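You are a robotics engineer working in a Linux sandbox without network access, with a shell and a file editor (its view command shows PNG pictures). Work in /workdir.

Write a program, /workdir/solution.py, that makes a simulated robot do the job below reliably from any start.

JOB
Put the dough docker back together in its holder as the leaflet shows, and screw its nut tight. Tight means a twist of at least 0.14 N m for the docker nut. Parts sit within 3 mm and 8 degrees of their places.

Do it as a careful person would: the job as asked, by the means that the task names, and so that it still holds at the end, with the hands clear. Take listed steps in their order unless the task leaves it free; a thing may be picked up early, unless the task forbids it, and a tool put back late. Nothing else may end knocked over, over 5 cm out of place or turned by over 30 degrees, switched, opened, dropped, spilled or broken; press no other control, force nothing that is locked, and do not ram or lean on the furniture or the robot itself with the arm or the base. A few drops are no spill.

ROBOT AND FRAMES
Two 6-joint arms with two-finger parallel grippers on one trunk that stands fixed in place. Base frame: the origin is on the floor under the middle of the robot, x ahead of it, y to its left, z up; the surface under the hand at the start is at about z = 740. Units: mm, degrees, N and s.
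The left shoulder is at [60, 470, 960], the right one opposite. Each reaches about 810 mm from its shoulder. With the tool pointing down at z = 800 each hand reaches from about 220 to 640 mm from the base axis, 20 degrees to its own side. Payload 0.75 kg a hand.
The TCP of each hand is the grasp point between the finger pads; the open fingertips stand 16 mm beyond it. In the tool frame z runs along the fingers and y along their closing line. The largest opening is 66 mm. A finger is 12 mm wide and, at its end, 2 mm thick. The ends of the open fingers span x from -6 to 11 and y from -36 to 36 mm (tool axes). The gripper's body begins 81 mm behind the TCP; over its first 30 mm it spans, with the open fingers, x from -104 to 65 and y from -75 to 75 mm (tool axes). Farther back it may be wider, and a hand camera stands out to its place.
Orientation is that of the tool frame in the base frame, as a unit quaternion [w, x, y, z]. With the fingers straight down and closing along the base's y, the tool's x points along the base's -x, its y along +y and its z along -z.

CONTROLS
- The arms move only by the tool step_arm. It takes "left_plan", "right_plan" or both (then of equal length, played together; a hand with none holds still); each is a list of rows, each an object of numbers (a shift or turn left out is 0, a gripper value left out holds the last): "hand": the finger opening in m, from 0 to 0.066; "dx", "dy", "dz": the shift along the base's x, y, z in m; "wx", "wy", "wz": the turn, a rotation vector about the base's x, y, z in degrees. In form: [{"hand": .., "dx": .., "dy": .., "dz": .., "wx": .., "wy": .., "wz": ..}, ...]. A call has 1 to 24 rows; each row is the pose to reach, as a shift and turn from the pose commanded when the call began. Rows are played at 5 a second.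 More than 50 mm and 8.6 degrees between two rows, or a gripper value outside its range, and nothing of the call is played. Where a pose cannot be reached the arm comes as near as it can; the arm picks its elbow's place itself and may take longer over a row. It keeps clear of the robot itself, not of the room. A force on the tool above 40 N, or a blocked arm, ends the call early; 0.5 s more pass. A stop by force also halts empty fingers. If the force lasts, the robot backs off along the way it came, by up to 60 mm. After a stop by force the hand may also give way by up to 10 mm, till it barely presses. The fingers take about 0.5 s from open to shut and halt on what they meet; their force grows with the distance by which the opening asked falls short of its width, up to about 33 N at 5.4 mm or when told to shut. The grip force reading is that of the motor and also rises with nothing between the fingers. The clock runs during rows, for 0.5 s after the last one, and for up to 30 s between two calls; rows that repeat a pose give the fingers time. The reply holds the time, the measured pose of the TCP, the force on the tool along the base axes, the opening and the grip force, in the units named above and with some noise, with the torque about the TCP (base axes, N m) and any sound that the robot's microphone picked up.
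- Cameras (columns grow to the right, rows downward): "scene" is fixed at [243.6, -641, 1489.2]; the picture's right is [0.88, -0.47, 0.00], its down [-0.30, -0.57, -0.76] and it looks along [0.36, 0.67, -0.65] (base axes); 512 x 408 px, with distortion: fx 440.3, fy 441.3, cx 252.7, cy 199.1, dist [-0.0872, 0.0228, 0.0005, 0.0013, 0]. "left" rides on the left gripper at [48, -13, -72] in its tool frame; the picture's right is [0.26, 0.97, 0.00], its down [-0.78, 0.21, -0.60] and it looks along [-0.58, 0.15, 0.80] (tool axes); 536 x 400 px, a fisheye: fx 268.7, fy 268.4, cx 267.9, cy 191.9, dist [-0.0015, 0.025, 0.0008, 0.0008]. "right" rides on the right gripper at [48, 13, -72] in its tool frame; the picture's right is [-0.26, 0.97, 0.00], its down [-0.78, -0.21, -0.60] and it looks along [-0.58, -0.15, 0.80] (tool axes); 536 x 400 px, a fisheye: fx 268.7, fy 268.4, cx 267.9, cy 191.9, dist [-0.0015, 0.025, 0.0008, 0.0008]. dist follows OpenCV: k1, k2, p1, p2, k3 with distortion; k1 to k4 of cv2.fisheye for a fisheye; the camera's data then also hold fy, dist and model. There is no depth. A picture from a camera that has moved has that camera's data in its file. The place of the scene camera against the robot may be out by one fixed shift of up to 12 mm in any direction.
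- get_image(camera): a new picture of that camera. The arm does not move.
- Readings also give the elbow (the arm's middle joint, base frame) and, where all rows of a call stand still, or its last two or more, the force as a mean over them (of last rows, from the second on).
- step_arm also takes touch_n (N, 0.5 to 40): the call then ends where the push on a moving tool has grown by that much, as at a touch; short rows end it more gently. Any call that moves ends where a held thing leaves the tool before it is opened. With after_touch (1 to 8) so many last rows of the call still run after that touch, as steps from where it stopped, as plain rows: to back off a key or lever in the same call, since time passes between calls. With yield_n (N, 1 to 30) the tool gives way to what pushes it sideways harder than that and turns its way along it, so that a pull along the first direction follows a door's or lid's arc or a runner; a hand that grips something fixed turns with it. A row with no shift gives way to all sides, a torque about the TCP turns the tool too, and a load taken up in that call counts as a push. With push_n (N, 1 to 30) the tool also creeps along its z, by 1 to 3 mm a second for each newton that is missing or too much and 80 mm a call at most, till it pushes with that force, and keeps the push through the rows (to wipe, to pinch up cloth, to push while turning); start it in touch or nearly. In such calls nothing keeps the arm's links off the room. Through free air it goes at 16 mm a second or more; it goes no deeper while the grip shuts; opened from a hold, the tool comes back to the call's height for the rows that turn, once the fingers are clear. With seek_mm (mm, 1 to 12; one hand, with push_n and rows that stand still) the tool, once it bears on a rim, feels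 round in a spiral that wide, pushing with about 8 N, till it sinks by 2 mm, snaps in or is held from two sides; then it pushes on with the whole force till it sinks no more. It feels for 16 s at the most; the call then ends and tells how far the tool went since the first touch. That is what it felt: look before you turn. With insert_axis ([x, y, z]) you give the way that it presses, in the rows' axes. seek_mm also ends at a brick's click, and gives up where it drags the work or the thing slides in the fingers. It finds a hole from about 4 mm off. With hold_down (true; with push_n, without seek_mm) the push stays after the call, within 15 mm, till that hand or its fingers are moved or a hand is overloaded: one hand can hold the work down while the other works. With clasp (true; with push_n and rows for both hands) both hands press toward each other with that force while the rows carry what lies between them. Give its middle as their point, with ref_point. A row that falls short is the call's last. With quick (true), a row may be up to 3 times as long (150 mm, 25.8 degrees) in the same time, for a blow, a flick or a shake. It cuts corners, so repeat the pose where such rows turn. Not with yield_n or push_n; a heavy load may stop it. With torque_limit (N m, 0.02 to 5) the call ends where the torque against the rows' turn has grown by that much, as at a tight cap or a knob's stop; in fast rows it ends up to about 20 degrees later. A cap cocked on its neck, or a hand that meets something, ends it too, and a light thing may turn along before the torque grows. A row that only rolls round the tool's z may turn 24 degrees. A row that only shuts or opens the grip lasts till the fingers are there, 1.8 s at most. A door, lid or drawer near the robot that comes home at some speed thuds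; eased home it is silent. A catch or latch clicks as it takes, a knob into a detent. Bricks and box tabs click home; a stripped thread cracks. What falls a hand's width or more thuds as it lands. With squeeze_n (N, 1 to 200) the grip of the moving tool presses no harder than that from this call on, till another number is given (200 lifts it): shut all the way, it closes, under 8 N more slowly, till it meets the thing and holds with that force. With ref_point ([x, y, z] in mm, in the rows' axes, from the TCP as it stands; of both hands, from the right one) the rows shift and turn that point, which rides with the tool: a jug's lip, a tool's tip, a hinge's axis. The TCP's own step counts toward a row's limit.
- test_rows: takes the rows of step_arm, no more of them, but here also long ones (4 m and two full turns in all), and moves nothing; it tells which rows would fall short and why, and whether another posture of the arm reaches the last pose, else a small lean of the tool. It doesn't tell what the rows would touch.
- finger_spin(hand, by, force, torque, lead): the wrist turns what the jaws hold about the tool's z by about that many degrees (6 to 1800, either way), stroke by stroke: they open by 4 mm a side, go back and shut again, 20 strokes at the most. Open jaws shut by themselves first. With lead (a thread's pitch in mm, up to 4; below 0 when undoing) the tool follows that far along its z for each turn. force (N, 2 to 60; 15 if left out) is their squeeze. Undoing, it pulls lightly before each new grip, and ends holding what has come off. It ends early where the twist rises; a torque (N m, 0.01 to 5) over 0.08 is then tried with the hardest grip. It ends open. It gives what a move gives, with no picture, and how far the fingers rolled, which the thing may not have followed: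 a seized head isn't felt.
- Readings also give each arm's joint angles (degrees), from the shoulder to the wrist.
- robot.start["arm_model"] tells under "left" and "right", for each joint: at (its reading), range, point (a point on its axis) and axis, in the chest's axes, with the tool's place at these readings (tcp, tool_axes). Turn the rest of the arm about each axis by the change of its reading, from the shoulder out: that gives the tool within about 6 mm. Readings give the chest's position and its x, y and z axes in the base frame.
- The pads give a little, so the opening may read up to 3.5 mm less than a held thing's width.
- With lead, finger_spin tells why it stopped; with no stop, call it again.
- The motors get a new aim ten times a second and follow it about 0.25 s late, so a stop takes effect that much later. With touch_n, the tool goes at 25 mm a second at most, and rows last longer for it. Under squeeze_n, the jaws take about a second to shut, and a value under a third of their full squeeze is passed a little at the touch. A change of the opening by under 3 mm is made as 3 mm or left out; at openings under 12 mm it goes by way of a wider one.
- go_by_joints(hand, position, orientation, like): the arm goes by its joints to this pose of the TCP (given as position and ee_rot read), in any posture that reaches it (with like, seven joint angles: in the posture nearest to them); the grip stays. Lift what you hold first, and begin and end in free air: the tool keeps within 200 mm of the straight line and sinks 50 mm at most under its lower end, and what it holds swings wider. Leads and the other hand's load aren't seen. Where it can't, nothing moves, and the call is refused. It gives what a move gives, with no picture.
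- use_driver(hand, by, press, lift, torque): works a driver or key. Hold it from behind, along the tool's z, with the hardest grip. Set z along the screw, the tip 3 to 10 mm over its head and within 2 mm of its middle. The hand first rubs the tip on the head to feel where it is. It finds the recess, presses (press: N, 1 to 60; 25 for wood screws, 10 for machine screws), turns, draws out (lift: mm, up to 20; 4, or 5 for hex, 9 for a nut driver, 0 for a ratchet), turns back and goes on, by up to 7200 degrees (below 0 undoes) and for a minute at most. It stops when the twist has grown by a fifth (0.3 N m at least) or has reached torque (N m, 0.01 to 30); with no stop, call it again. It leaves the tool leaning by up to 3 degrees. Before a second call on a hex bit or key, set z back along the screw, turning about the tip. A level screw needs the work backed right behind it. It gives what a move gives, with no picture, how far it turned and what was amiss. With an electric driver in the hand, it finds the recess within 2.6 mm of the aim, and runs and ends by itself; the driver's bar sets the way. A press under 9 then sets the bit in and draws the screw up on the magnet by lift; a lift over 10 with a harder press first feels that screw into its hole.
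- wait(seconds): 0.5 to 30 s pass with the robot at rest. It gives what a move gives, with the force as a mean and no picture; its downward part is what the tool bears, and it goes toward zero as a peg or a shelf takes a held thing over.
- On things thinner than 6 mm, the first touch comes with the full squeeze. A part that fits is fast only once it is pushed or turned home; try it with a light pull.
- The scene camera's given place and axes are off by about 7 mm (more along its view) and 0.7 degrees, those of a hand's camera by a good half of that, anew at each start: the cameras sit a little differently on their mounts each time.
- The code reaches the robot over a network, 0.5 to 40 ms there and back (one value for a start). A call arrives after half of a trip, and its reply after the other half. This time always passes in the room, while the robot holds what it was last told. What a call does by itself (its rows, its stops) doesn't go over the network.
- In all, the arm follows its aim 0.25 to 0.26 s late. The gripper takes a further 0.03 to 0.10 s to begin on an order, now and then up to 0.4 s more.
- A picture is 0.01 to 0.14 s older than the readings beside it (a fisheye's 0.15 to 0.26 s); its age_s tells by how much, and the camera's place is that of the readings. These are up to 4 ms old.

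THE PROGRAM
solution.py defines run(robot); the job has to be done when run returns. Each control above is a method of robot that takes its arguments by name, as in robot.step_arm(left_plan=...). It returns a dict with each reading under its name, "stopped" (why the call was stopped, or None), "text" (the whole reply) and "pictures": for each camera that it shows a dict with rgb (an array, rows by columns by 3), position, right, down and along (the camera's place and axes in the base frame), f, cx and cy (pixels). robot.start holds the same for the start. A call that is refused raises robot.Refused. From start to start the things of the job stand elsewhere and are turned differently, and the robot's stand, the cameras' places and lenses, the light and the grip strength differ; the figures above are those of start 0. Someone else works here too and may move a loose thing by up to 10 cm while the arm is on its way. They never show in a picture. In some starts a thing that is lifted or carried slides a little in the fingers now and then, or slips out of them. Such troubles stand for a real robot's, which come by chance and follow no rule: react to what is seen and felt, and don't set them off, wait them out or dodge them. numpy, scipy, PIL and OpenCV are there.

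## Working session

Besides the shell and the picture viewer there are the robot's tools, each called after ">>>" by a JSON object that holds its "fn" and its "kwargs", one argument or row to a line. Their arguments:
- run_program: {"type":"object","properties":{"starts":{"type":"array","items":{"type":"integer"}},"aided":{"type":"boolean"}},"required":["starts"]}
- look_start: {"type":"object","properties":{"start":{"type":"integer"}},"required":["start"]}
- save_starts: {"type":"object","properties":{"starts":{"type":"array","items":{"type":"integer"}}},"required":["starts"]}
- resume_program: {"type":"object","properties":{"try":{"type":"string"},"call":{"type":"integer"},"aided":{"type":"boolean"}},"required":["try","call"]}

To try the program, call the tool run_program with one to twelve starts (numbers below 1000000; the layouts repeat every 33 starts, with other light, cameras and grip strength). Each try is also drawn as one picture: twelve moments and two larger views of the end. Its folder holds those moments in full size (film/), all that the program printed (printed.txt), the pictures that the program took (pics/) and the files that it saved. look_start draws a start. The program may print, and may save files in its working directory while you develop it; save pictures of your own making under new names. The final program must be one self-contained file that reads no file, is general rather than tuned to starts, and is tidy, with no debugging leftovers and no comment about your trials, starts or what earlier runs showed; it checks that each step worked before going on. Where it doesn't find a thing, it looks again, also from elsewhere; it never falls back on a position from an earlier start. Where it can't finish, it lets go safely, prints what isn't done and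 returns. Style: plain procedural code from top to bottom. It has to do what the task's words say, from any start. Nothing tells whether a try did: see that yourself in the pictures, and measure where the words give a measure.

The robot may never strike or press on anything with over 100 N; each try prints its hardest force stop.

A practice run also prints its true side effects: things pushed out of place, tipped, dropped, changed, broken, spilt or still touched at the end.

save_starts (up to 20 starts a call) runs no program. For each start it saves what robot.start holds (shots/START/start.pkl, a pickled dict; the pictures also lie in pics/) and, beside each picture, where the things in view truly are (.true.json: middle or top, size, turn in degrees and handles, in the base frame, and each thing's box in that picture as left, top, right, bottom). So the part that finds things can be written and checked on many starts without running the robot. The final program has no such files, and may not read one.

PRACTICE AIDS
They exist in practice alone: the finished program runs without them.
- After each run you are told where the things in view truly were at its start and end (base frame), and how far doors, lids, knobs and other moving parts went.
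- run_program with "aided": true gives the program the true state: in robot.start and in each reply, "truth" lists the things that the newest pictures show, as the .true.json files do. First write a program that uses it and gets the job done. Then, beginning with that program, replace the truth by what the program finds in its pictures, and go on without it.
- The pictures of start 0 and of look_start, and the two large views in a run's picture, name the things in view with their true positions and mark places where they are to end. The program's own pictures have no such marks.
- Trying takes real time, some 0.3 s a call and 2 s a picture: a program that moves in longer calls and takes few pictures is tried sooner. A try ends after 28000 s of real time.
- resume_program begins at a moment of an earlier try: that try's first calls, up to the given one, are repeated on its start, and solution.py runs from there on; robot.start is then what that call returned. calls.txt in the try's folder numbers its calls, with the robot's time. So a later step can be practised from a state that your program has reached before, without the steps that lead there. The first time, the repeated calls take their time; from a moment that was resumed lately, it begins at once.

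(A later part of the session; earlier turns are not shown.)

```bash
cd /workdir && ls && wc -l src/*.py && cat src/p0.py
```

```text
dev
pics
runs
shots
solution.py
src
start0
    33 src/devtail.py
   208 src/p0.py
   237 src/p1.py
   215 src/p1_old.py
   218 src/p1_v2.py
   144 src/p2.py
   228 src/p3.py
   188 src/p4.py
     1 src/saved.py
     1 src/short.py
    17 src/x1.py
    50 src/x10.py
    58 src/x2.py
    28 src/x3.py
    43 src/x4.py
    17 src/x5.py
     7 src/x6.py
    54 src/x7.py
    13 src/x8.py
    47 src/x9.py
    35 src/xdrop.py
    11 src/xs.py
  1853 total
"""Reassemble the dough docker in its holder and screw its nut tight.

Only the left arm reaches over the axle, and only with a leaning tool. It works with its
camera above the fingertips. The right arm brings over the parts that lie too far for it.
Lengths are in mm, angles in degrees.
"""
import cv2
import numpy as np
from scipy import ndimage
from scipy.optimize import least_squares
from scipy.spatial.transform import Rotation

TABLE = 740.0
UP = np.array([0.0, 0.0, 1.0])
ORDER = ["wheel", "spacer"] * 4 + ["wheel", "collar", "nut"]
WIDTH = {"wheel": 57.0, "spacer": 22.0, "collar": 25.0, "nut": 28.0}
BODY = {"wheel": 15.2, "spacer": 10.8, "collar": 12.5, "nut": 14.0}     # radius without pins
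HEIGHT = {"wheel": 14.0, "spacer": 12.0, "collar": 9.0, "nut": 18.0}
BORE = {"wheel": 4.3, "spacer": 4.3, "collar": 4.3, "nut": 3.3}         # radius
GRIP = {"wheel": 8.0, "spacer": 1.5, "collar": 1.2, "nut": 1.5}         # fingertips over its underside
SHADES = {"wheel": (0.42, 0.45), "spacer": (-0.45, 1.3), "collar": (-0.12, 0.4), "nut": (-0.85, 0.42)}   # light, blue
PLATE = TABLE + 12
FLANGE = TABLE + 42         # top of the flange that the first wheel lies on
AXLE_TIP = TABLE + 179
AXLE_ALONG = 79.0           # from the middle of the holder
HOLDER_BOXES = np.array([   # opposite corners, from the holder's middle on the table
    [(-132, -46, 0), (132, 46, 13)],        # plate
    [(0, -20, 0), (104, 20, 30)],           # socket
    [(-107, -24, 0), (-78, 24, 113)],       # post
    [(-128, -14, 89), (30, 14, 118)],       # handle
    [(19, -5, 0), (30, 5, 108)],            # rod
    [(74, -5, 0), (84, 5, 180)]])           # axle
JOINTS = [0, 1, 3, 4, 5, 6]
PLAY = np.array([0.1, 0.9, 0.3, 0.13, 0.15, 0.06])     # how far friction keeps a joint off its aim
OPEN = 66.0
SQUEEZE = 22.0              # N, to carry a part
TWIST = 0.22                # N m, well over the 0.14 that count as tight
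STROKES = 80                # at most, to screw the nut down
LOW_ELBOW = (300.7, 56.8)   # out and up from the shoulder, with that joint near its limit
FOREARM = 300.0
HOVER = 60.0                # height from which a part is looked at and to which it is lifted
TIPS = np.array([2.5, 0.0, 15.3])       # middle of the fingertips in the tool frame


# ---------------------------------------------------------------- geometry of the arms

def turn(vector):
    return cv2.Rodrigues(np.radians(np.asarray(vector, float)))[0]


def turn_of(matrix):
    return Rotation.from_matrix(matrix).as_rotvec(degrees=True)


def apart(a, b):
    """Level distance between points."""
    return np.linalg.norm(np.asarray(a)[..., :2] - np.asarray(b)[..., :2], axis=-1)


def new_arm(start, side):
    model = start["arm_model"][side]
    chest, axes = np.array(start["chest position"]), np.array(start["chest axes"])
    hinges = np.array(model["axis"])[JOINTS] @ axes
    arm = {
        "side": side,
        "pivots": np.array(model["point"])[JOINTS] @ axes + chest,
        "hinges": hinges / np.linalg.norm(hinges, axis=1, keepdims=True),
        "zero": np.array(model["at"])[JOINTS],
        "range": np.array(model["range"])[JOINTS],
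        "tcp": np.array(model["tcp"]) @ axes + chest,
        "axes": Rotation.from_matrix((np.array(model["tool_axes"]) @ axes).T).as_matrix(),
        "roll": 180.0 if side == "left" else 0.0,
        "offset": np.zeros(6),      # true joint angles less their readings
        "mount": np.zeros(6),       # shift of the camera on the hand, and its turn about the fingertips
        "play": np.zeros(6),        # commanded joint angles less their readings
        "load": None,               # the part in the hand: kind, lean, and its top in the tool frame
    }
    note(arm, start)
    return arm


def forward(arm, joints):
    """Place and axes of the tool at these joint readings, and their Jacobian."""
    rot, shift, hinges, pivots = np.eye(3), np.zeros(3), [], []
    for hinge, pivot, angle in zip(arm["hinges"], arm["pivots"], joints + arm["offset"] - arm["zero"]):
        hinges.append(rot @ hinge)
        pivots.append(rot @ pivot + shift)
        step = turn(hinge * angle)
        shift = shift + rot @ (pivot - step @ pivot)
        rot = rot @ step
    point = rot @ arm["tcp"] + shift
    jacobian = np.vstack([np.radians(np.cross(hinges, point - np.array(pivots))).T, np.array(hinges).T])
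    return point, rot @ arm["axes"], jacobian


def inverse(arm, point, axes, joints):
    """Joint readings for a pose, found from the given ones; None where there are none."""
    for _ in range(40):
        now, now_axes, jacobian = forward(arm, joints)
        error = np.r_[point - now, turn_of(axes @ now_axes.T)]
        if np.abs(error).max() < 0.01:
            return joints
        step = np.linalg.solve(jacobian.T @ jacobian + 1e-4 * np.eye(6), jacobian.T @ error)
        joints = joints + step * min(1.0, 20.0 / np.abs(step).max())
    return None


def note(arm, reply):
    """Take an arm's readings from a reply."""
    side = arm["side"]
    joints = np.array(reply[side + "_joint angles"])[JOINTS]
    axes = Rotation.from_quat(np.roll(reply[side + "_ee_rot"], -1)).as_matrix()
    point, coarse, jacobian = forward(dict(arm, offset=0), joints)
    error = np.r_[reply[side + "_position"] - point, turn_of(axes @ coarse.T)]
    arm["joints"] = joints + np.linalg.solve(jacobian.T @ jacobian + 0.3 * np.eye(6), jacobian.T @ error)
    arm["gap"] = reply[side + "_finger_gap"]


def pose(arm):
    return forward(arm, arm["joints"])[:2]


def bearing(arm, point):
    """Direction of a point from the arm's shoulder."""
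    x, y = point[:2] - arm["pivots"][0, :2]
    return np.degrees(np.arctan2(y, x))


def leaning(arm, heading, lean):
    """Tool axes with the fingers leaning from straight down toward a heading, closing level."""
    return turn(heading * UP) @ turn([0, -lean, 0]) @ turn(arm["roll"] * UP) @ np.diag([-1.0, 1.0, -1.0])


def route(arm, joints, point, axes, step):
    """Joint readings along a sweep about the shoulder to a pose; None if it is out of reach."""
    shoulder = arm["pivots"][0]
    start, start_axes, _ = forward(arm, joints)
    first, last = bearing(arm, start), bearing(arm, point)
    near, far = turn(-first * UP) @ (start - shoulder), turn(-last * UP) @ (point - shoulder)
    local = turn(-first * UP) @ start_axes
    swing = turn_of(turn(-last * UP) @ axes @ local.T)
    count = int(max(np.linalg.norm(point - start) / step, (np.linalg.norm(swing) + abs(last - first)) / 5.5)) + 1
    path = []
    for share in np.arange(1, count + 1) / count:
        about = turn((first + share * (last - first)) * UP)
        joints = inverse(arm, shoulder + about @ (near + share * (far - near)),
                         about @ turn(share * swing) @ local, joints)
        if joints is None or np.any(joints < arm["range"][:, 0] + 2) or np.any(joints > arm["range"][:, 1] - 2):
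            return None
        path.append(joints)
    return path


# ---------------------------------------------------------------- moving

def follow(robot, arm, path, gap=None, rest=2, pressing=False, **options):
    """Move through joint readings, leading each moving joint by its play. Returns the last reply."""
    path = np.array(path)
    lead = PLAY * np.clip(np.diff(path, axis=0, prepend=[arm["joints"]]) / 0.12, -1, 1)
    aims = list(path + lead) + [path[-1] + lead[-1]] + [path[-1]] * (rest - 1)
    aim = arm["joints"] + arm["play"]
    for first in range(0, len(aims), 24):
        origin, origin_axes, _ = forward(dict(arm, offset=0), aim)
        rows = []
        for aim in aims[first:first + 24]:
            point, axes, _ = forward(dict(arm, offset=0), aim)
            values = np.r_[(point - origin) / 1000, turn_of(axes @ origin_axes.T)]
            rows.append(dict(zip(("dx", "dy", "dz", "wx", "wy", "wz"), values.tolist())))
            if gap is not None:
                rows[-1]["hand"] = float(gap) / 1000
        reply = robot.step_arm(**{arm["side"] + "_plan": rows}, **options)
        note(arm, reply)
        if reply["stopped"]:
            arm["play"] = np.zeros(6)
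            return reply
    arm["play"] = (aim - arm["joints"]) * (1.0 if pressing else 0.5)
    return reply


def move(robot, arm, point, axes=None, step=24.0, **options):
    """Move the tool to a pose. Returns the reply, or None if the pose is out of reach."""
    path = route(arm, arm["joints"], np.asarray(point, float), pose(arm)[1] if axes is None else axes, step)
    return path and follow(robot, arm, path, **options)


def settle(robot, arm, point, axes, within=0.8, tries=4):
    """Trim the tool's place without the shoulder, whose play is too large for fine work."""
    for _ in range(tries):
        now, now_axes, jacobian = forward(arm, arm["joints"])
        if apart(point, now) < within and abs(point[2] - now[2]) < 4:
            return
        if np.linalg.norm(point - now) > 9:
            move(robot, arm, point, axes, step=6)
            continue
        weight = np.array([1, 1, 0.15, 0.6, 0.6, 0.6])
        jacobian = jacobian * weight[:, None] * [1, 0, 1, 1, 1, 1]
        error = weight * np.r_[point - now, turn_of(axes @ now_axes.T)]
        step = np.linalg.solve(jacobian.T @ jacobian + 0.02 * np.eye(6), jacobian.T @ error)
        follow(robot, arm, [arm["joints"] + step * share for share in (0.5, 1.0)])


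def set_gap(robot, arm, gap, **options):
    """Work the fingers while the arm's aim stays as it is."""
    reply = robot.step_arm(**{arm["side"] + "_plan": [{"hand": float(gap) / 1000}] * 3}, **options)
    note(arm, reply)
    return reply
```

```bash
cd /workdir && cat src/p1.py
```

```text
# ---------------------------------------------------------------- pictures

def new_view(arm, picture):
    """A hand camera's picture, with its colours measured against the table's wood."""
    logs = np.log(cv2.GaussianBlur(picture["rgb"].astype(np.float32), (0, 0), 0.7) + 8)
    light = logs[..., 1]
    blue, green = logs[..., 2] - logs[..., 0], light - (logs[..., 0] + logs[..., 2]) / 2
    wood = (blue < -0.27) & (light > np.log(70)) & (light < logs[..., 0])
    if wood.sum() < 500:
        wood = light > np.median(light)
    point, axes, _ = forward(dict(arm, offset=0), arm["joints"])
    camera = Rotation.from_matrix(np.column_stack([picture[key] for key in ("right", "down", "along")]))
    view = {key: picture[key] for key in ("f", "fy", "cx", "cy", "dist")}
    view.update(side=arm["side"], joints=arm["joints"], gap=arm["gap"],
                seat=(picture["position"] - point) @ axes, seat_axes=axes.T @ camera.as_matrix(),
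                blue=blue - np.median(blue[wood]), green=np.pad(green[1:-1, 1:-1] - np.median(green[wood]), 1),
                light=np.pad(light[1:-1, 1:-1] - np.median(light[wood]), 1, constant_values=-3))
    return posed(arm, view)


def posed(arm, view):
    """The view with its camera where the arm's calibration puts it."""
    point, axes, _ = forward(arm, view["joints"])
    tipped = axes @ turn(arm["mount"][3:])
    return dict(view, tool=point, tool_axes=axes, axes=tipped @ view["seat_axes"],
                eye=point + axes @ TIPS + tipped @ (view["seat"] + arm["mount"][:3] - TIPS))


def look(robot, arm):
    return new_view(arm, robot.get_image(camera=arm["side"])["pictures"][arm["side"]])


def bend(view, angle):
    return 1 + sum(k * angle ** (2 * n + 2) for n, k in enumerate(view["dist"][:4]))


def project(view, points):
    x, y, z = np.moveaxis((points - view["eye"]) @ view["axes"], -1, 0)
    radius = np.hypot(x, y) + 1e-9
    angle = np.arctan2(radius, z)
    scale = angle * bend(view, angle) / radius
    return np.stack([view["f"] * x * scale + view["cx"], view["fy"] * y * scale + view["cy"]], -1)


def rays(view, pixels):
    x, y = (pixels[..., 0] - view["cx"]) / view["f"], (pixels[..., 1] - view["cy"]) / view["fy"]
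    angle = radius = np.hypot(x, y) + 1e-9
    for _ in range(6):
        angle = radius / bend(view, angle)
    scale = np.sin(angle) / radius
    return np.stack([x * scale, y * scale, np.cos(angle)], -1) @ view["axes"].T


def on_level(view, pixels, level):
    way = rays(view, pixels)
    return view["eye"] + way * ((level - view["eye"][2]) / np.minimum(way[..., 2], -1e-3))[..., None]


def sample(image, pixels):
    return ndimage.map_coordinates(image, [pixels[..., 1], pixels[..., 0]], order=1, mode="nearest")


def colours(view, points):
    """Lightness and tints at points in space."""
    pixels = project(view, points)
    return np.stack([sample(view[key], pixels) for key in ("light", "blue", "green")], -1)


def is_wood(view, points):
    light, blue, _ = np.moveaxis(colours(view, points), -1, 0)
    return (np.abs(blue) < 0.15) & (light > -0.8)


def circle(count):
    angles = np.arange(count) * 2 * np.pi / count
    return np.column_stack([np.cos(angles), np.sin(angles), np.zeros(count)])


def find_edges(view, points, along, outward, reach, contrast):
    """Search across an outline for the best contrast: found pixels, their normals and strengths."""
    pixels = project(view, points)
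    tangent = project(view, points + 0.1 * along) - pixels
    normal = tangent[:, ::-1] * [1, -1] / np.linalg.norm(tangent, axis=1, keepdims=True)
    normal *= np.sign(((project(view, points + 0.1 * outward) - pixels) * normal).sum(1, keepdims=True))
    steps = np.arange(-reach, reach + 0.01, 0.25)
    line = pixels[:, None] + steps[:, None] * normal[:, None]
    score = contrast(line - 0.8 * normal[:, None], line + 0.8 * normal[:, None])
    best = score.argmax(1)
    strength = np.clip(score.max(1), 0, None) * (best > 0) * (best < len(steps) - 1)
    return pixels + steps[best, None] * normal, normal, strength


def finger_outline(gap):
    """Points on the fingers' edges in the tool frame, with each edge's direction and outer side."""
    half = gap / 2 + 0.4
    edges = [((-2.5, half, 15.3), (-17.3, half + 3.7, -34.7), (-1, 0, 0), np.linspace(0.06, 0.9, 14)),
             ((-2.5, half, 15.3), (7.5, half, 15.3), (0, 0, 1), np.linspace(0.25, 0.75, 5)),
             ((7.5, half + 2.1, 15.3), (15.0, half + 11.8, -14.7), (0, 1, 0), np.linspace(0.1, 0.9, 10))]
    rows = []
    for mirror in ([1, 1, 1], [1, -1, 1]):
        for *ends, shares in edges:
            start, end, outward = np.array(ends) * mirror
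            rows += [(start + s * (end - start), (end - start) / np.linalg.norm(end - start), outward) for s in shares]
    return np.moveaxis(np.array(rows), 1, 0)


def fit_mount(arm, views):
    """Find how far the camera sits from its given place on the hand, from where the fingers show."""
    def in_tool(view, shift):
        return dict(view, eye=view["seat"] + shift, axes=view["seat_axes"])

    for reach in (22, 12, 5, 3):
        found = []
        for view in views:
            light = np.exp(view["light"])
            outline = finger_outline(view["gap"])
            found.append((view, outline[0], *find_edges(
                in_tool(view, arm["mount"][:3]), *outline, reach,
                lambda inner, outer: (sample(light, outer) - sample(light, inner)) * (sample(light, inner) < 0.6))))

        def misfit(shift):
            return np.concatenate([((project(in_tool(view, shift), points) - pixels) * normal).sum(1) * (strength > 0.2)
                                   for view, points, pixels, normal, strength in found] + [0.2 * shift])

        arm["mount"][:3] = least_squares(misfit, arm["mount"][:3], loss="cauchy", f_scale=max(1.0, reach / 6)).x


def edge_score(view, middles, outline, outward, band):
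    """How well an outline, set at each of these middles, runs along a change of colour: 0 to 1."""
    inner, outer = (colours(view, middles[:, None] + outline + side * band * outward) for side in (-1, 1))
    change = np.linalg.norm((outer - inner) * [1, 1.5, 1.5], axis=-1)
    return (change / (change + 0.3)).mean(1)


def fit_part(view, kind, top, span=4.0, rise=0.0):
    """Find the middle of a part's top within span, and rise along the view, of a guess; and a score."""
    top, ring, bore = np.array(top, float), circle(36), circle(12)
    to_eye = view["eye"] - top
    rim = ring * BODY[kind]
    if kind in ("spacer", "nut"):
        rim -= np.outer(ring @ to_eye > BODY[kind], HEIGHT[kind] * UP)
    outline, outward = np.vstack([rim, bore * BORE[kind]]), np.vstack([ring, bore])
    band = 0.9 * np.linalg.norm(to_eye) / view["f"]
    step, lift = max(0.6, band), 3.0
    for _ in range(3):
        level, up = (size * np.arange(-(limit // size), limit // size + 1) for limit, size in ((span, step), (rise, lift)))
        x, y, z = (grid.reshape(-1, 1) for grid in np.meshgrid(level, level, up))
        tops = top + x * [1, 0, 0] + y * [0, 1, 0] + z * to_eye / to_eye[2]
        score = edge_score(view, tops, outline, outward, max(band, 0.7 * step))
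        top = tops[score.argmax()]
        span, step, rise, lift = step, step / 2.9, min(rise, lift), lift / 2.9
    return top, score.max()


def find_blobs(view):
    """Patches of the parts' colours, first all together and then apart: kind, ray and angular size of each."""
    light, blue = view["light"], view["blue"]
    green = ndimage.binary_opening(view["green"] > 0.2)
    things = ((blue > 0.2) & ~ndimage.binary_dilation(green, iterations=3)) | (light < -1.0)
    for mask in (things, ~green & (blue > 0.85), ~green & (blue > 0.2) & (blue < 0.85) & (light < -0.5),
                 things & (blue < 0.85) & (light > -0.5)):
        count, labels, stats, _ = cv2.connectedComponentsWithStats(mask.astype(np.uint8))
        for label in 1 + np.flatnonzero(np.abs(stats[1:, cv2.CC_STAT_AREA] - 15025) < 15000):
            rows, columns = np.nonzero(labels == label)
            ways = rays(view, np.column_stack([columns, rows]))
            way = ways.mean(0) / np.linalg.norm(ways.mean(0))
            across = np.cross(way, UP + [1e-6, 0, 0])
            across /= np.linalg.norm(across)
            tint, shade = np.median(blue[rows, columns]), np.median(light[rows, columns])
            if way[2] < -0.45 and tint > 0.2:
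                yield ("spacer" if tint > 0.58 else "nut" if shade < -0.42 else "wheel", way,
                       np.ptp(ways @ across), np.ptp(ways @ np.cross(across, way)))


def find_parts(view, holder=None):
    """The loose parts in a view, on the table or the holder's plate, as dicts with kind, top and range."""
    parts = []
    for kind, way, wide, tall in find_blobs(view):
        def at(level):
            return view["eye"] + way * (level - view["eye"][2]) / way[2]

        floor = PLATE if holder and off_plate(holder, at(PLATE + 6)) == 0 else TABLE
        distance = np.linalg.norm(at(floor + 8) - view["eye"])
        wide, tall = wide * distance, tall * distance
        kind = "collar" if kind == "wheel" and wide < 38 else kind
        most = 2.1 if kind == "wheel" and holder else 1.35        # wheels may lie on each other
        guess = np.r_[at(floor + HEIGHT[kind] * (1.0 if kind == "collar" else 0.55))[:2], floor + HEIGHT[kind]]
        if (wide < 0.7 * WIDTH[kind] or max(wide, tall) > most * WIDTH[kind]
                or any(apart(guess, part["top"]) < BODY[kind] for part in parts)):
            continue
        top, quality = fit_part(view, kind, guess, span=max(4, 0.7 * (max(wide, tall) - WIDTH[kind])))
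        around = top + circle(24) * (WIDTH[kind] / 2 + 9)
        bare = is_wood(view, around)
        if holder:
            bare |= (colours(view, around)[:, 2] > 0.2)
            quality *= room_for(holder, [], np.linspace(top + 4 * UP, view["eye"], 80)).min() > 1
        if quality > 0.3 and bare.mean() > (0.35 if holder else 0.5):
            parts.append({"kind": kind, "top": top, "range": distance, "pixel": project(view, top), "q": quality, "bare": bare.mean()})
    return parts


def fit_offsets(arms, views):
    """Find the joints' offsets that make all views agree on where the parts lie. Returns the scatter."""
    views = [(view, parts) for view, parts in zip(views, map(find_parts, views)) if parts]
    owner = np.array([n for n, (_, parts) in enumerate(views) for _ in parts])
    kinds, ranges = (np.array([part[key] for _, parts in views for part in parts]) for key in ("kind", "range"))
    sides = np.array([views[n][0]["side"] for n in owner])

    def places(offsets):
        for arm, values in zip(arms.values(), offsets.reshape(2, 9)):
            arm["offset"], arm["mount"][3:] = values[:6], values[6:]
        return np.vstack([on_level(posed(arms[view["side"]], view), np.array([part["pixel"] for part in parts]),
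                                   np.array([part["top"][2] for part in parts])) for view, parts in views])[:, :2]

    offsets = np.concatenate([np.r_[arm["offset"], arm["mount"][3:]] for arm in arms.values()])
    spread = np.tile([1, 0.5, 0.5, 3, 2, 3, 0.5, 0.5, 0.5], 2)
    for gate, across_arms in ((40, False), (20, False), (25, True), (10, True), (6, True)):
        points = places(offsets)
        steps = (points[:, None] - points)[(sides[:, None] < sides) & (kinds[:, None] == kinds)]
        if gate == 25 and len(steps):       # the most common step from the right arm's places to the left's
            votes = (apart(steps[:, None], steps) < 12).sum(1) * (np.linalg.norm(steps, axis=1) < 200)
            points[sides == "right"] += steps[votes.argmax()]
        gaps = apart(points[:, None], points) + 1e3 * (kinds[:, None] != kinds)
        nearest = np.column_stack([gaps[:, owner == n].min(1) for n in range(len(views))])[:, owner] == gaps
        a, b = np.nonzero(nearest & nearest.T & (gaps < gate) & (owner[:, None] < owner)
                          & (across_arms | (sides[:, None] == sides)))
        weight = 300 / np.hypot(ranges[a], ranges[b])[:, None]

        def misfit(values):
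            points = places(values)
            return np.r_[((points[a] - points[b]) * weight).ravel(), values / spread]

        offsets = least_squares(misfit, offsets, loss="soft_l1", f_scale=gate / 6, max_nfev=8).x
    points = places(offsets)
    return np.median(apart(points[a], points[b])) if len(a) > 20 else np.inf
```

```bash
cd /workdir && cat src/p2.py
```

```text
# ---------------------------------------------------------------- the holder and its axle

def find_holder(views):
    """The holder's middle and axes (x from the handle toward the axle), or None."""
    x, y = np.mgrid[250:850:2.0, -500:500:2.0]
    plate = np.stack([x, y, np.full_like(x, TABLE + 10)], -1)
    green, wood = np.zeros(x.shape, int), np.zeros(x.shape, int)
    for view in views:
        green += sample(view["green"], project(view, plate)) > 0.17
        wood += is_wood(view, plate)
    mask = cv2.morphologyEx((green > 3 * wood).astype(np.uint8), cv2.MORPH_OPEN, np.ones((5, 5)))
    count, labels, stats, _ = cv2.connectedComponentsWithStats(mask)
    if count < 2:
        return None
    cells = plate[labels == 1 + stats[1:, cv2.CC_STAT_AREA].argmax()]
    corners = cv2.boxPoints(cv2.minAreaRect(cells[:, :2].astype(np.float32))).astype(float)
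    short, long = sorted((corners[1] - corners[0], corners[2] - corners[1]), key=np.linalg.norm)
    if not (75 < np.linalg.norm(short) < 110 and 240 < np.linalg.norm(long) < 285):
        return None
    middle, along = np.r_[corners.mean(0), TABLE], np.r_[long / np.linalg.norm(long), 0]

    def handle_light(way):
        handle = middle + np.outer(np.linspace(-70, -20, 9), way) + 104 * UP
        return sum(sample(view["light"], project(view, handle)).sum() for view in views)

    along = min((along, -along), key=handle_light)
    return {"middle": middle, "axes": np.column_stack([along, np.cross(UP, along), UP]),
            "axle": middle + AXLE_ALONG * along, "level": FLANGE}


def fit_flange(view, axle):
    """Fit the round flange at the axle's foot: its middle on the table and a quality of 0 to 1."""
    middle, ring, green = axle + (FLANGE - TABLE) * UP, circle(40), view["green"]
    for reach in (9, 5, 2, 1):
        scale = view["f"] / np.linalg.norm(view["eye"] - middle)
        pixels, _, weight = find_edges(view, middle + 10 * ring, np.cross(UP, ring), ring, max(2.0, reach * scale),
                                       lambda inner, outer: sample(green, outer) - sample(green, inner))
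        edge = on_level(view, pixels, FLANGE)[weight > 0.06]
        if len(edge) < 12:
            return axle, 0.0
        fit = least_squares(lambda p: np.r_[apart(edge, p) - p[2], p[2] - 10], [*middle[:2], 10], loss="cauchy", f_scale=0.5)
        middle[:2] = fit.x[:2]
    return np.r_[middle[:2], TABLE], np.sum(np.abs(fit.fun[:-1]) < 0.8) / len(ring)


def find_tip(view, guess, span):
    """The axle's tip near a guess: a plain disc inside a chamfer. Returns it with its contrast."""
    tip, ring = np.r_[guess[:2], AXLE_TIP], circle(32)
    inside = np.vstack([circle(6) * 0.7, circle(12) * 1.4])
    for span, step in ((span, 0.25), (0.3, 0.06)):
        x, y = np.mgrid[-span:span + 0.01:step, -span:span + 0.01:step]
        tips = (tip + np.stack([x, y, 0 * x], -1)).reshape(-1, 1, 3)
        score = -4 * np.linalg.norm(colours(view, tips + inside).std(1), axis=-1)
        for radius, below in ((2.1, 0.0), (3.0, 1.0)):
            inner, outer = (colours(view, tips - below * UP + ring * (radius + d)) for d in (-0.3, 0.3))
            score += np.minimum(np.linalg.norm(outer - inner, axis=-1), 0.3).mean(1)
        tip = tips[score.argmax(), 0]
    return tip, score.max()


# ---------------------------------------------------------------- planning grasps

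def off_plate(holder, points):
    """Level distance of points from the holder's plate."""
    local = (points - holder["middle"]) @ holder["axes"]
    return apart(local, np.clip(local, *HOLDER_BOXES[0]))


def room_for(holder, parts, points):
    """Distance of each point from the holder, the wheels on its axle and these parts."""
    local = (points - holder["middle"]) @ holder["axes"]
    distances = [np.linalg.norm(local - np.clip(local, *box), axis=1) for box in HOLDER_BOXES]
    columns = [(part["top"], WIDTH[part["kind"]] / 2) for part in parts]
    columns.append((np.r_[holder["axle"][:2], holder["level"]], WIDTH["wheel"] / 2 if holder["level"] > FLANGE else 11))
    distances += [np.hypot(np.maximum(apart(points, top) - radius, 0), np.maximum(points[:, 2] - top[2], 0))
                  for top, radius in columns]
    return np.min(distances, axis=0)


def clearance(arm, point, axes, gap, holder, parts):
    """Least distance of the hand and its load, as spheres, from the table, the holder and these parts."""
    low = [(x, side * (gap / 2 + y), z, radius) for side in (-1, 1)
           for x, y, z, radius in ((2.5, 1, 10, 6), (2, 5, -10, 12), (2, 11, -42, 21))]
    if arm["load"]:
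        kind, top = arm["load"]["kind"], arm["load"]["top"]
        low += [(*(top + (spot * (WIDTH[kind] / 2 - 7) - HEIGHT[kind] / 2 * UP) @ axes), 9) for spot in circle(8)]
    high = [(0, y, -90, 18) for y in (-62, -32, 0, 32, 62)]
    high += [(48, -13 if arm["side"] == "left" else 13, -76, 20), (-80, 0, -116, 29), (0, 0, -125, 38), (0, 0, -190, 42)]
    spheres = np.array(low + high)
    centres = point + spheres[:, :3] @ axes.T
    over_table = np.r_[np.full(len(low), np.inf), centres[len(low):, 2] - TABLE]
    return (np.minimum(over_table, room_for(holder, parts, centres)) - spheres[:, 3]).min()


def spare_reach(arm, point, axes):
    """How much farther out the wrist could go from a low pose."""
    wrist = point - 200 * axes[:, 2] - arm["pivots"][1]
    return FOREARM - np.hypot(np.hypot(*wrist[:2]) - LOW_ELBOW[0], wrist[2] - LOW_ELBOW[1])


def tips_at(arm, spot, axes):
    """Where the tool must be for the fingertips' lowest corners to stand just short of a spot."""
    ahead = np.cross(axes[:, 1], UP) * (1 if arm["roll"] == 0 else -1)
    corner = TIPS + [5 if arm["roll"] == 0 else -5, 0, 0]
    return spot - axes @ corner - 2.0 * ahead


def grip_point(arm, part, axes):
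    return tips_at(arm, part["top"] + (GRIP[part["kind"]] - HEIGHT[part["kind"]]) * UP, axes)


def opening(kind):
    return 2 * BODY[kind] + 20


def plan_grip(world, arm, part):
    """The best (score, heading, lean) to grip a part at; None if the arm has no way to."""
    left = arm["side"] == "left"
    others = [other for other in world["parts"] if other is not part and apart(other["top"], part["top"]) < 220]
    toward, plans = bearing(arm, part["top"]), []
    swings = np.arange(14, 65, 8) if left else np.arange(-70, 71, 10)
    if "pins" in part:      # a wheel is taken by its hub, each fingertip in the notch between two pins
        swings = np.unique(((swings + toward - part["pins"]) // 30) * 30 + 15 + part["pins"] - toward)
    for swing in swings[swings > 6] if left else swings:
        for lean in (26, 29, 32, 35, 40) if left else (10, 18, 25, 30, 34, 38, 41):
            axes = leaning(arm, toward + swing, lean)
            points = grip_point(arm, part, axes) + np.outer([0, 25, HOVER], UP)
            spare = spare_reach(arm, points[0], axes)
            if spare < 3:
                continue
            room = min(clearance(arm, point, axes, opening(part["kind"]), world["holder"], others) for point in points)
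            if room > 2:
                score = min(room, 18) - 0.06 * abs(swing - 28 * left) - 0.2 * lean - 0.4 * max(15 - spare, 0)
                plans.append((score, toward + swing, lean))
    return max(plans, default=None)


def pin_heading(view, top):
    """Direction of one of a wheel's twelve pins."""
    angles = np.arange(180) * 2 * np.pi / 180
    light = sum(sample(view["blue"], project(view, top - 7 * UP + circle(180) * radius)) for radius in (20, 22, 24))
    return np.degrees(np.angle(np.sum(light * np.exp(12j * angles)))) / 12
```

```bash
cd /workdir && cat src/p3.py
```

```text
# ---------------------------------------------------------------- looking over the table

STATIONS = {    # place of the tool, heading and lean; each arm rests at its last station
    "right": [((380, -230, 1000), 30, 0), ((520, -250, 940), 10, 0), ((400, -160, 900), 65, 10),
              ((400, -330, 880), 20, 20), ((330, -380, 950), 15, 10)],
    "left": [((400, 170, 1020), 80, 0), ((440, -10, 990), -25, 28), ((550, 50, 980), -20, 28),
             ((610, 270, 950), 0, 28), ((500, 440, 980), 0, 40), ((400, 440, 980), 30, 40),
             ((420, 230, 880), -5, 28), ((440, 230, 950), -10, 28)]}


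def survey(robot, world, shift):
    """Pictures from all stations, each moved by a shift."""
    views = []
    for side, stations in STATIONS.items():
        arm = world["arms"][side]
        for point, heading, lean in stations:
            if travel(robot, world, arm, np.add(point, shift), leaning(arm, heading, lean), gap=OPEN):
                views.append(look(robot, arm))
    return views


def remember(world, view):
    """Update the list of loose parts: forget those where bare wood shows, and note those seen."""
    parts, holder = world["parts"], world["holder"]
    parts[:] = [part for part in parts if np.linalg.norm(part["top"] - view["eye"]) > 420
                or not is_wood(view, part["top"] + circle(12) * 0.7 * BODY[part["kind"]]).all()]
    for seen in find_parts(view):
        if np.all(np.abs((seen["top"] - holder["middle"]) @ holder["axes"])[:2] < HOLDER_BOXES[0, 1, :2] + 9):
            continue
        known = next((part for part in parts if apart(part["top"], seen["top"]) < 20), None)
        if known is None:
            parts.append(seen)
        elif seen["range"] < max(1.1 * known["range"], 220):
            known.update(seen)


def missing(world, kinds):
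    return [kind for kind in WIDTH if sum(part["kind"] == kind for part in world["parts"]) < kinds.count(kind)]


def get_bearings(robot, world):
    """Calibrate both arms on the table's things, and find the holder and the parts."""
    arms, views = world["arms"], []
    for shift in ((0, 0, 0), (-40, -45, 10), (-30, 55, 10)):
        views += survey(robot, world, shift)
        for side, arm in arms.items():
            fit_mount(arm, [view for view in views if view["side"] == side])
        scatter = fit_offsets(arms, [posed(arms[view["side"]], view) for view in views])
        views = [posed(arms[view["side"]], view) for view in views]
        world["holder"], world["parts"] = find_holder(views) if scatter < 3 else None, []
        if world["holder"]:
            for view in views:
                remember(world, view)
            if not missing(world, ORDER):
                break
    return world["holder"] is not None


def search(robot, world, kind):
    """Look over the table again, from other places too, till a part of this kind is known."""
    for shift in ((0, 0, 0), (-40, -45, 10), (-30, 55, 10), (-120, 0, 20)):
        for side, stations in STATIONS.items():
            arm = world["arms"][side]
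            for point, heading, lean in stations[1:]:
                if travel(robot, world, arm, np.add(point, shift), leaning(arm, heading, lean), gap=OPEN):
                    remember(world, look(robot, arm))
        if not missing(world, [kind]):
            return


def travel(robot, world, arm, point, axes, gap=None):
    """Go to a pose by the lowest way that keeps clear of things. Returns whether it got there."""
    start, start_axes = pose(arm)
    point, shoulder = np.asarray(point, float), arm["pivots"][0]

    def raised(spot, level, radius):
        return np.r_[shoulder[:2] + (spot - shoulder)[:2] * min(1, radius / apart(spot, shoulder)), max(spot[2], level)]

    def room(joints):
        if world["holder"] is None:
            return np.inf
        return clearance(arm, *forward(arm, joints)[:2], max(arm["gap"], gap or 0), world["holder"], world["parts"])

    ways = [[]] + [[(raised(start, level, radius), start_axes), (raised(point, level, radius), axes)][keep]
                   for level in (830, 900, 985) for radius in (700, 600, 520)
                   for keep in (slice(0, 1), slice(1, 2), slice(0, 2))]
    best, best_margin = None, -np.inf
    for way in ways:
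        path = [arm["joints"]]
        for goal in way + [(point, axes)]:
            leg = route(arm, path[-1], *goal, step=22)
            if leg is None:
                break
            path += leg
        else:
            rooms, steps = np.array([room(joints) for joints in path]), np.arange(len(path))
            wanted = np.minimum(24, np.minimum(rooms[0] + 4 * steps, rooms[-1] + 4 * steps[::-1]) - 3)
            if (rooms - wanted).min() > best_margin:
                best, best_margin = path[1:], (rooms - wanted).min()
            if best_margin >= 0:
                break
    return best_margin > -12 and not follow(robot, arm, best, gap=gap)["stopped"]


def park(robot, world, arm):
    point, heading, lean = STATIONS[arm["side"]][-1]
    return apart(pose(arm)[0], point) < 30 or travel(robot, world, arm, point, leaning(arm, heading, lean))


# ---------------------------------------------------------------- picking up and setting down

def holding(arm):
    """Whether the fingers are still as far apart as their load is wide."""
    if arm["load"] and not -4.5 < arm["gap"] - 2 * BODY[arm["load"]["kind"]] < 1.5:
        arm["load"] = None
    return arm["load"] is not None


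def let_go(robot, arm, kind):
    set_gap(robot, arm, opening(kind))
    arm["load"] = None


def lower(robot, arm, point, axes):
    """Come down to a pose close over the table without leaning on it. Returns whether it got there."""
    settle(robot, arm, point + (pose(arm)[0][2] - point[2]) * UP, axes, within=1.2)
    reply = move(robot, arm, point + 4 * UP, axes, step=4, touch_n=15)
    for _ in range(3):
        if reply is None or reply["stopped"] or pose(arm)[0][2] < point[2] + 1.3:
            break
        reply = move(robot, arm, point, axes, step=2, touch_n=15)
    if reply and reply[arm["side"] + "_wrist_force"][2] > 10:
        move(robot, arm, pose(arm)[0] + 1.0 * UP, axes)
    return pose(arm)[0][2] < point[2] + 3.5


def refit_load(view, arm):
    """Measure again where the held part sits in the fingers."""
    load = arm["load"]
    guess = view["tool"] + view["tool_axes"] @ load["top"]
    top, _ = fit_part(view, load["kind"], guess, span=7, rise=12)
    if abs(top[2] - guess[2]) < 5:      # apparent size tells the height only roughly
        top, _ = fit_part(view, load["kind"], guess, span=7)
    load["top"] = (top - view["tool"]) @ view["tool_axes"]


def pick(robot, world, arm, part):
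    """Take a part off the table. Returns whether the hand holds it."""
    kind = part["kind"]
    for height in (HOVER, 24):
        plan = plan_grip(world, arm, part)
        if plan is None:
            return False
        aimed, axes = part["top"], leaning(arm, *plan[1:])
        if not travel(robot, world, arm, grip_point(arm, part, axes) + height * UP, axes, gap=opening(kind)):
            return False
        view = look(robot, arm)
        remember(world, view)
        part["top"], _ = fit_part(view, kind, part["top"], span=6)
        if not any(part is other for other in world["parts"]) or apart(part["top"], aimed) > 12:
            return False
        if kind == "wheel":
            part["pins"] = pin_heading(view, part["top"])
    point = grip_point(arm, part, axes)
    if lower(robot, arm, point, axes):
        set_gap(robot, arm, 0, squeeze_n=SQUEEZE)
        arm["load"] = {"kind": kind, "lean": plan[2], "top": (part["top"] - pose(arm)[0]) @ pose(arm)[1]}
    if holding(arm):
        world["parts"][:] = [other for other in world["parts"] if other is not part]
    else:
        let_go(robot, arm, kind)
    move(robot, arm, point + 45 * UP, axes, step=12)
    return holding(arm)


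def free_spot(world):
    """A clear place on the table that both arms reach well."""
    x, y = np.mgrid[330:471:10.0, -50:131:10.0]
    spots = np.column_stack([x.ravel(), y.ravel(), np.full(x.size, TABLE)])
    local = (spots - world["holder"]["middle"]) @ world["holder"]["axes"]
    rooms = [apart(local, np.clip(local, *HOLDER_BOXES[0])) - 30]
    rooms += [apart(spots, part["top"]) - WIDTH[part["kind"]] / 2 for part in world["parts"]]
    return spots[np.argmax(np.minimum(np.min(rooms, axis=0), 65) - 0.08 * apart(spots, [420, 20]))]


def set_down(robot, world, arm):
    """Put the held part on a free spot and note where it lies."""
    kind, lean = arm["load"]["kind"], arm["load"]["lean"]
    part = {"kind": kind, "top": free_spot(world) + HEIGHT[kind] * UP, "range": np.inf}
    axes = leaning(arm, bearing(arm, part["top"]) + 25 * (arm["side"] == "left"), lean)
    point = part["top"] - axes @ arm["load"]["top"]
    if travel(robot, world, arm, point + 40 * UP, axes) and holding(arm):
        move(robot, arm, point + 20 * UP, axes, step=8)
        lower(robot, arm, point - 0.5 * UP, axes)
        world["parts"].append(part)
    let_go(robot, arm, kind)
    move(robot, arm, pose(arm)[0] + HOVER * UP, step=12)
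    remember(world, look(robot, arm))


def fetch(robot, world, kind):
    """Get a part of this kind into the left hand, by way of the right one where it lies too far."""
    left, right = world["arms"]["left"], world["arms"]["right"]
    for _ in range(8):
        if missing(world, [kind]):
            search(robot, world, kind)
        choices = []
        for part in (part for part in world["parts"] if part["kind"] == kind):
            for arm, bonus in ((left, 12), (right, 0)):
                plan = plan_grip(world, arm, part)
                if plan:
                    choices.append((plan[0] + bonus - 6 * part.get("misses", 0), arm, part))
        if not choices:
            return False
        _, arm, part = max(choices, key=lambda choice: choice[0])
        park(robot, world, right if arm is left else left)
        if not pick(robot, world, arm, part):
            part["misses"] = part.get("misses", 0) + 1
            part.pop("pins", None)
            move(robot, arm, np.r_[pose(arm)[0][:2], max(pose(arm)[0][2], TABLE + 80)], gap=OPEN)
            remember(world, look(robot, arm))
        elif arm is left:
            return True
        else:
            set_down(robot, world, right)
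    return False
```

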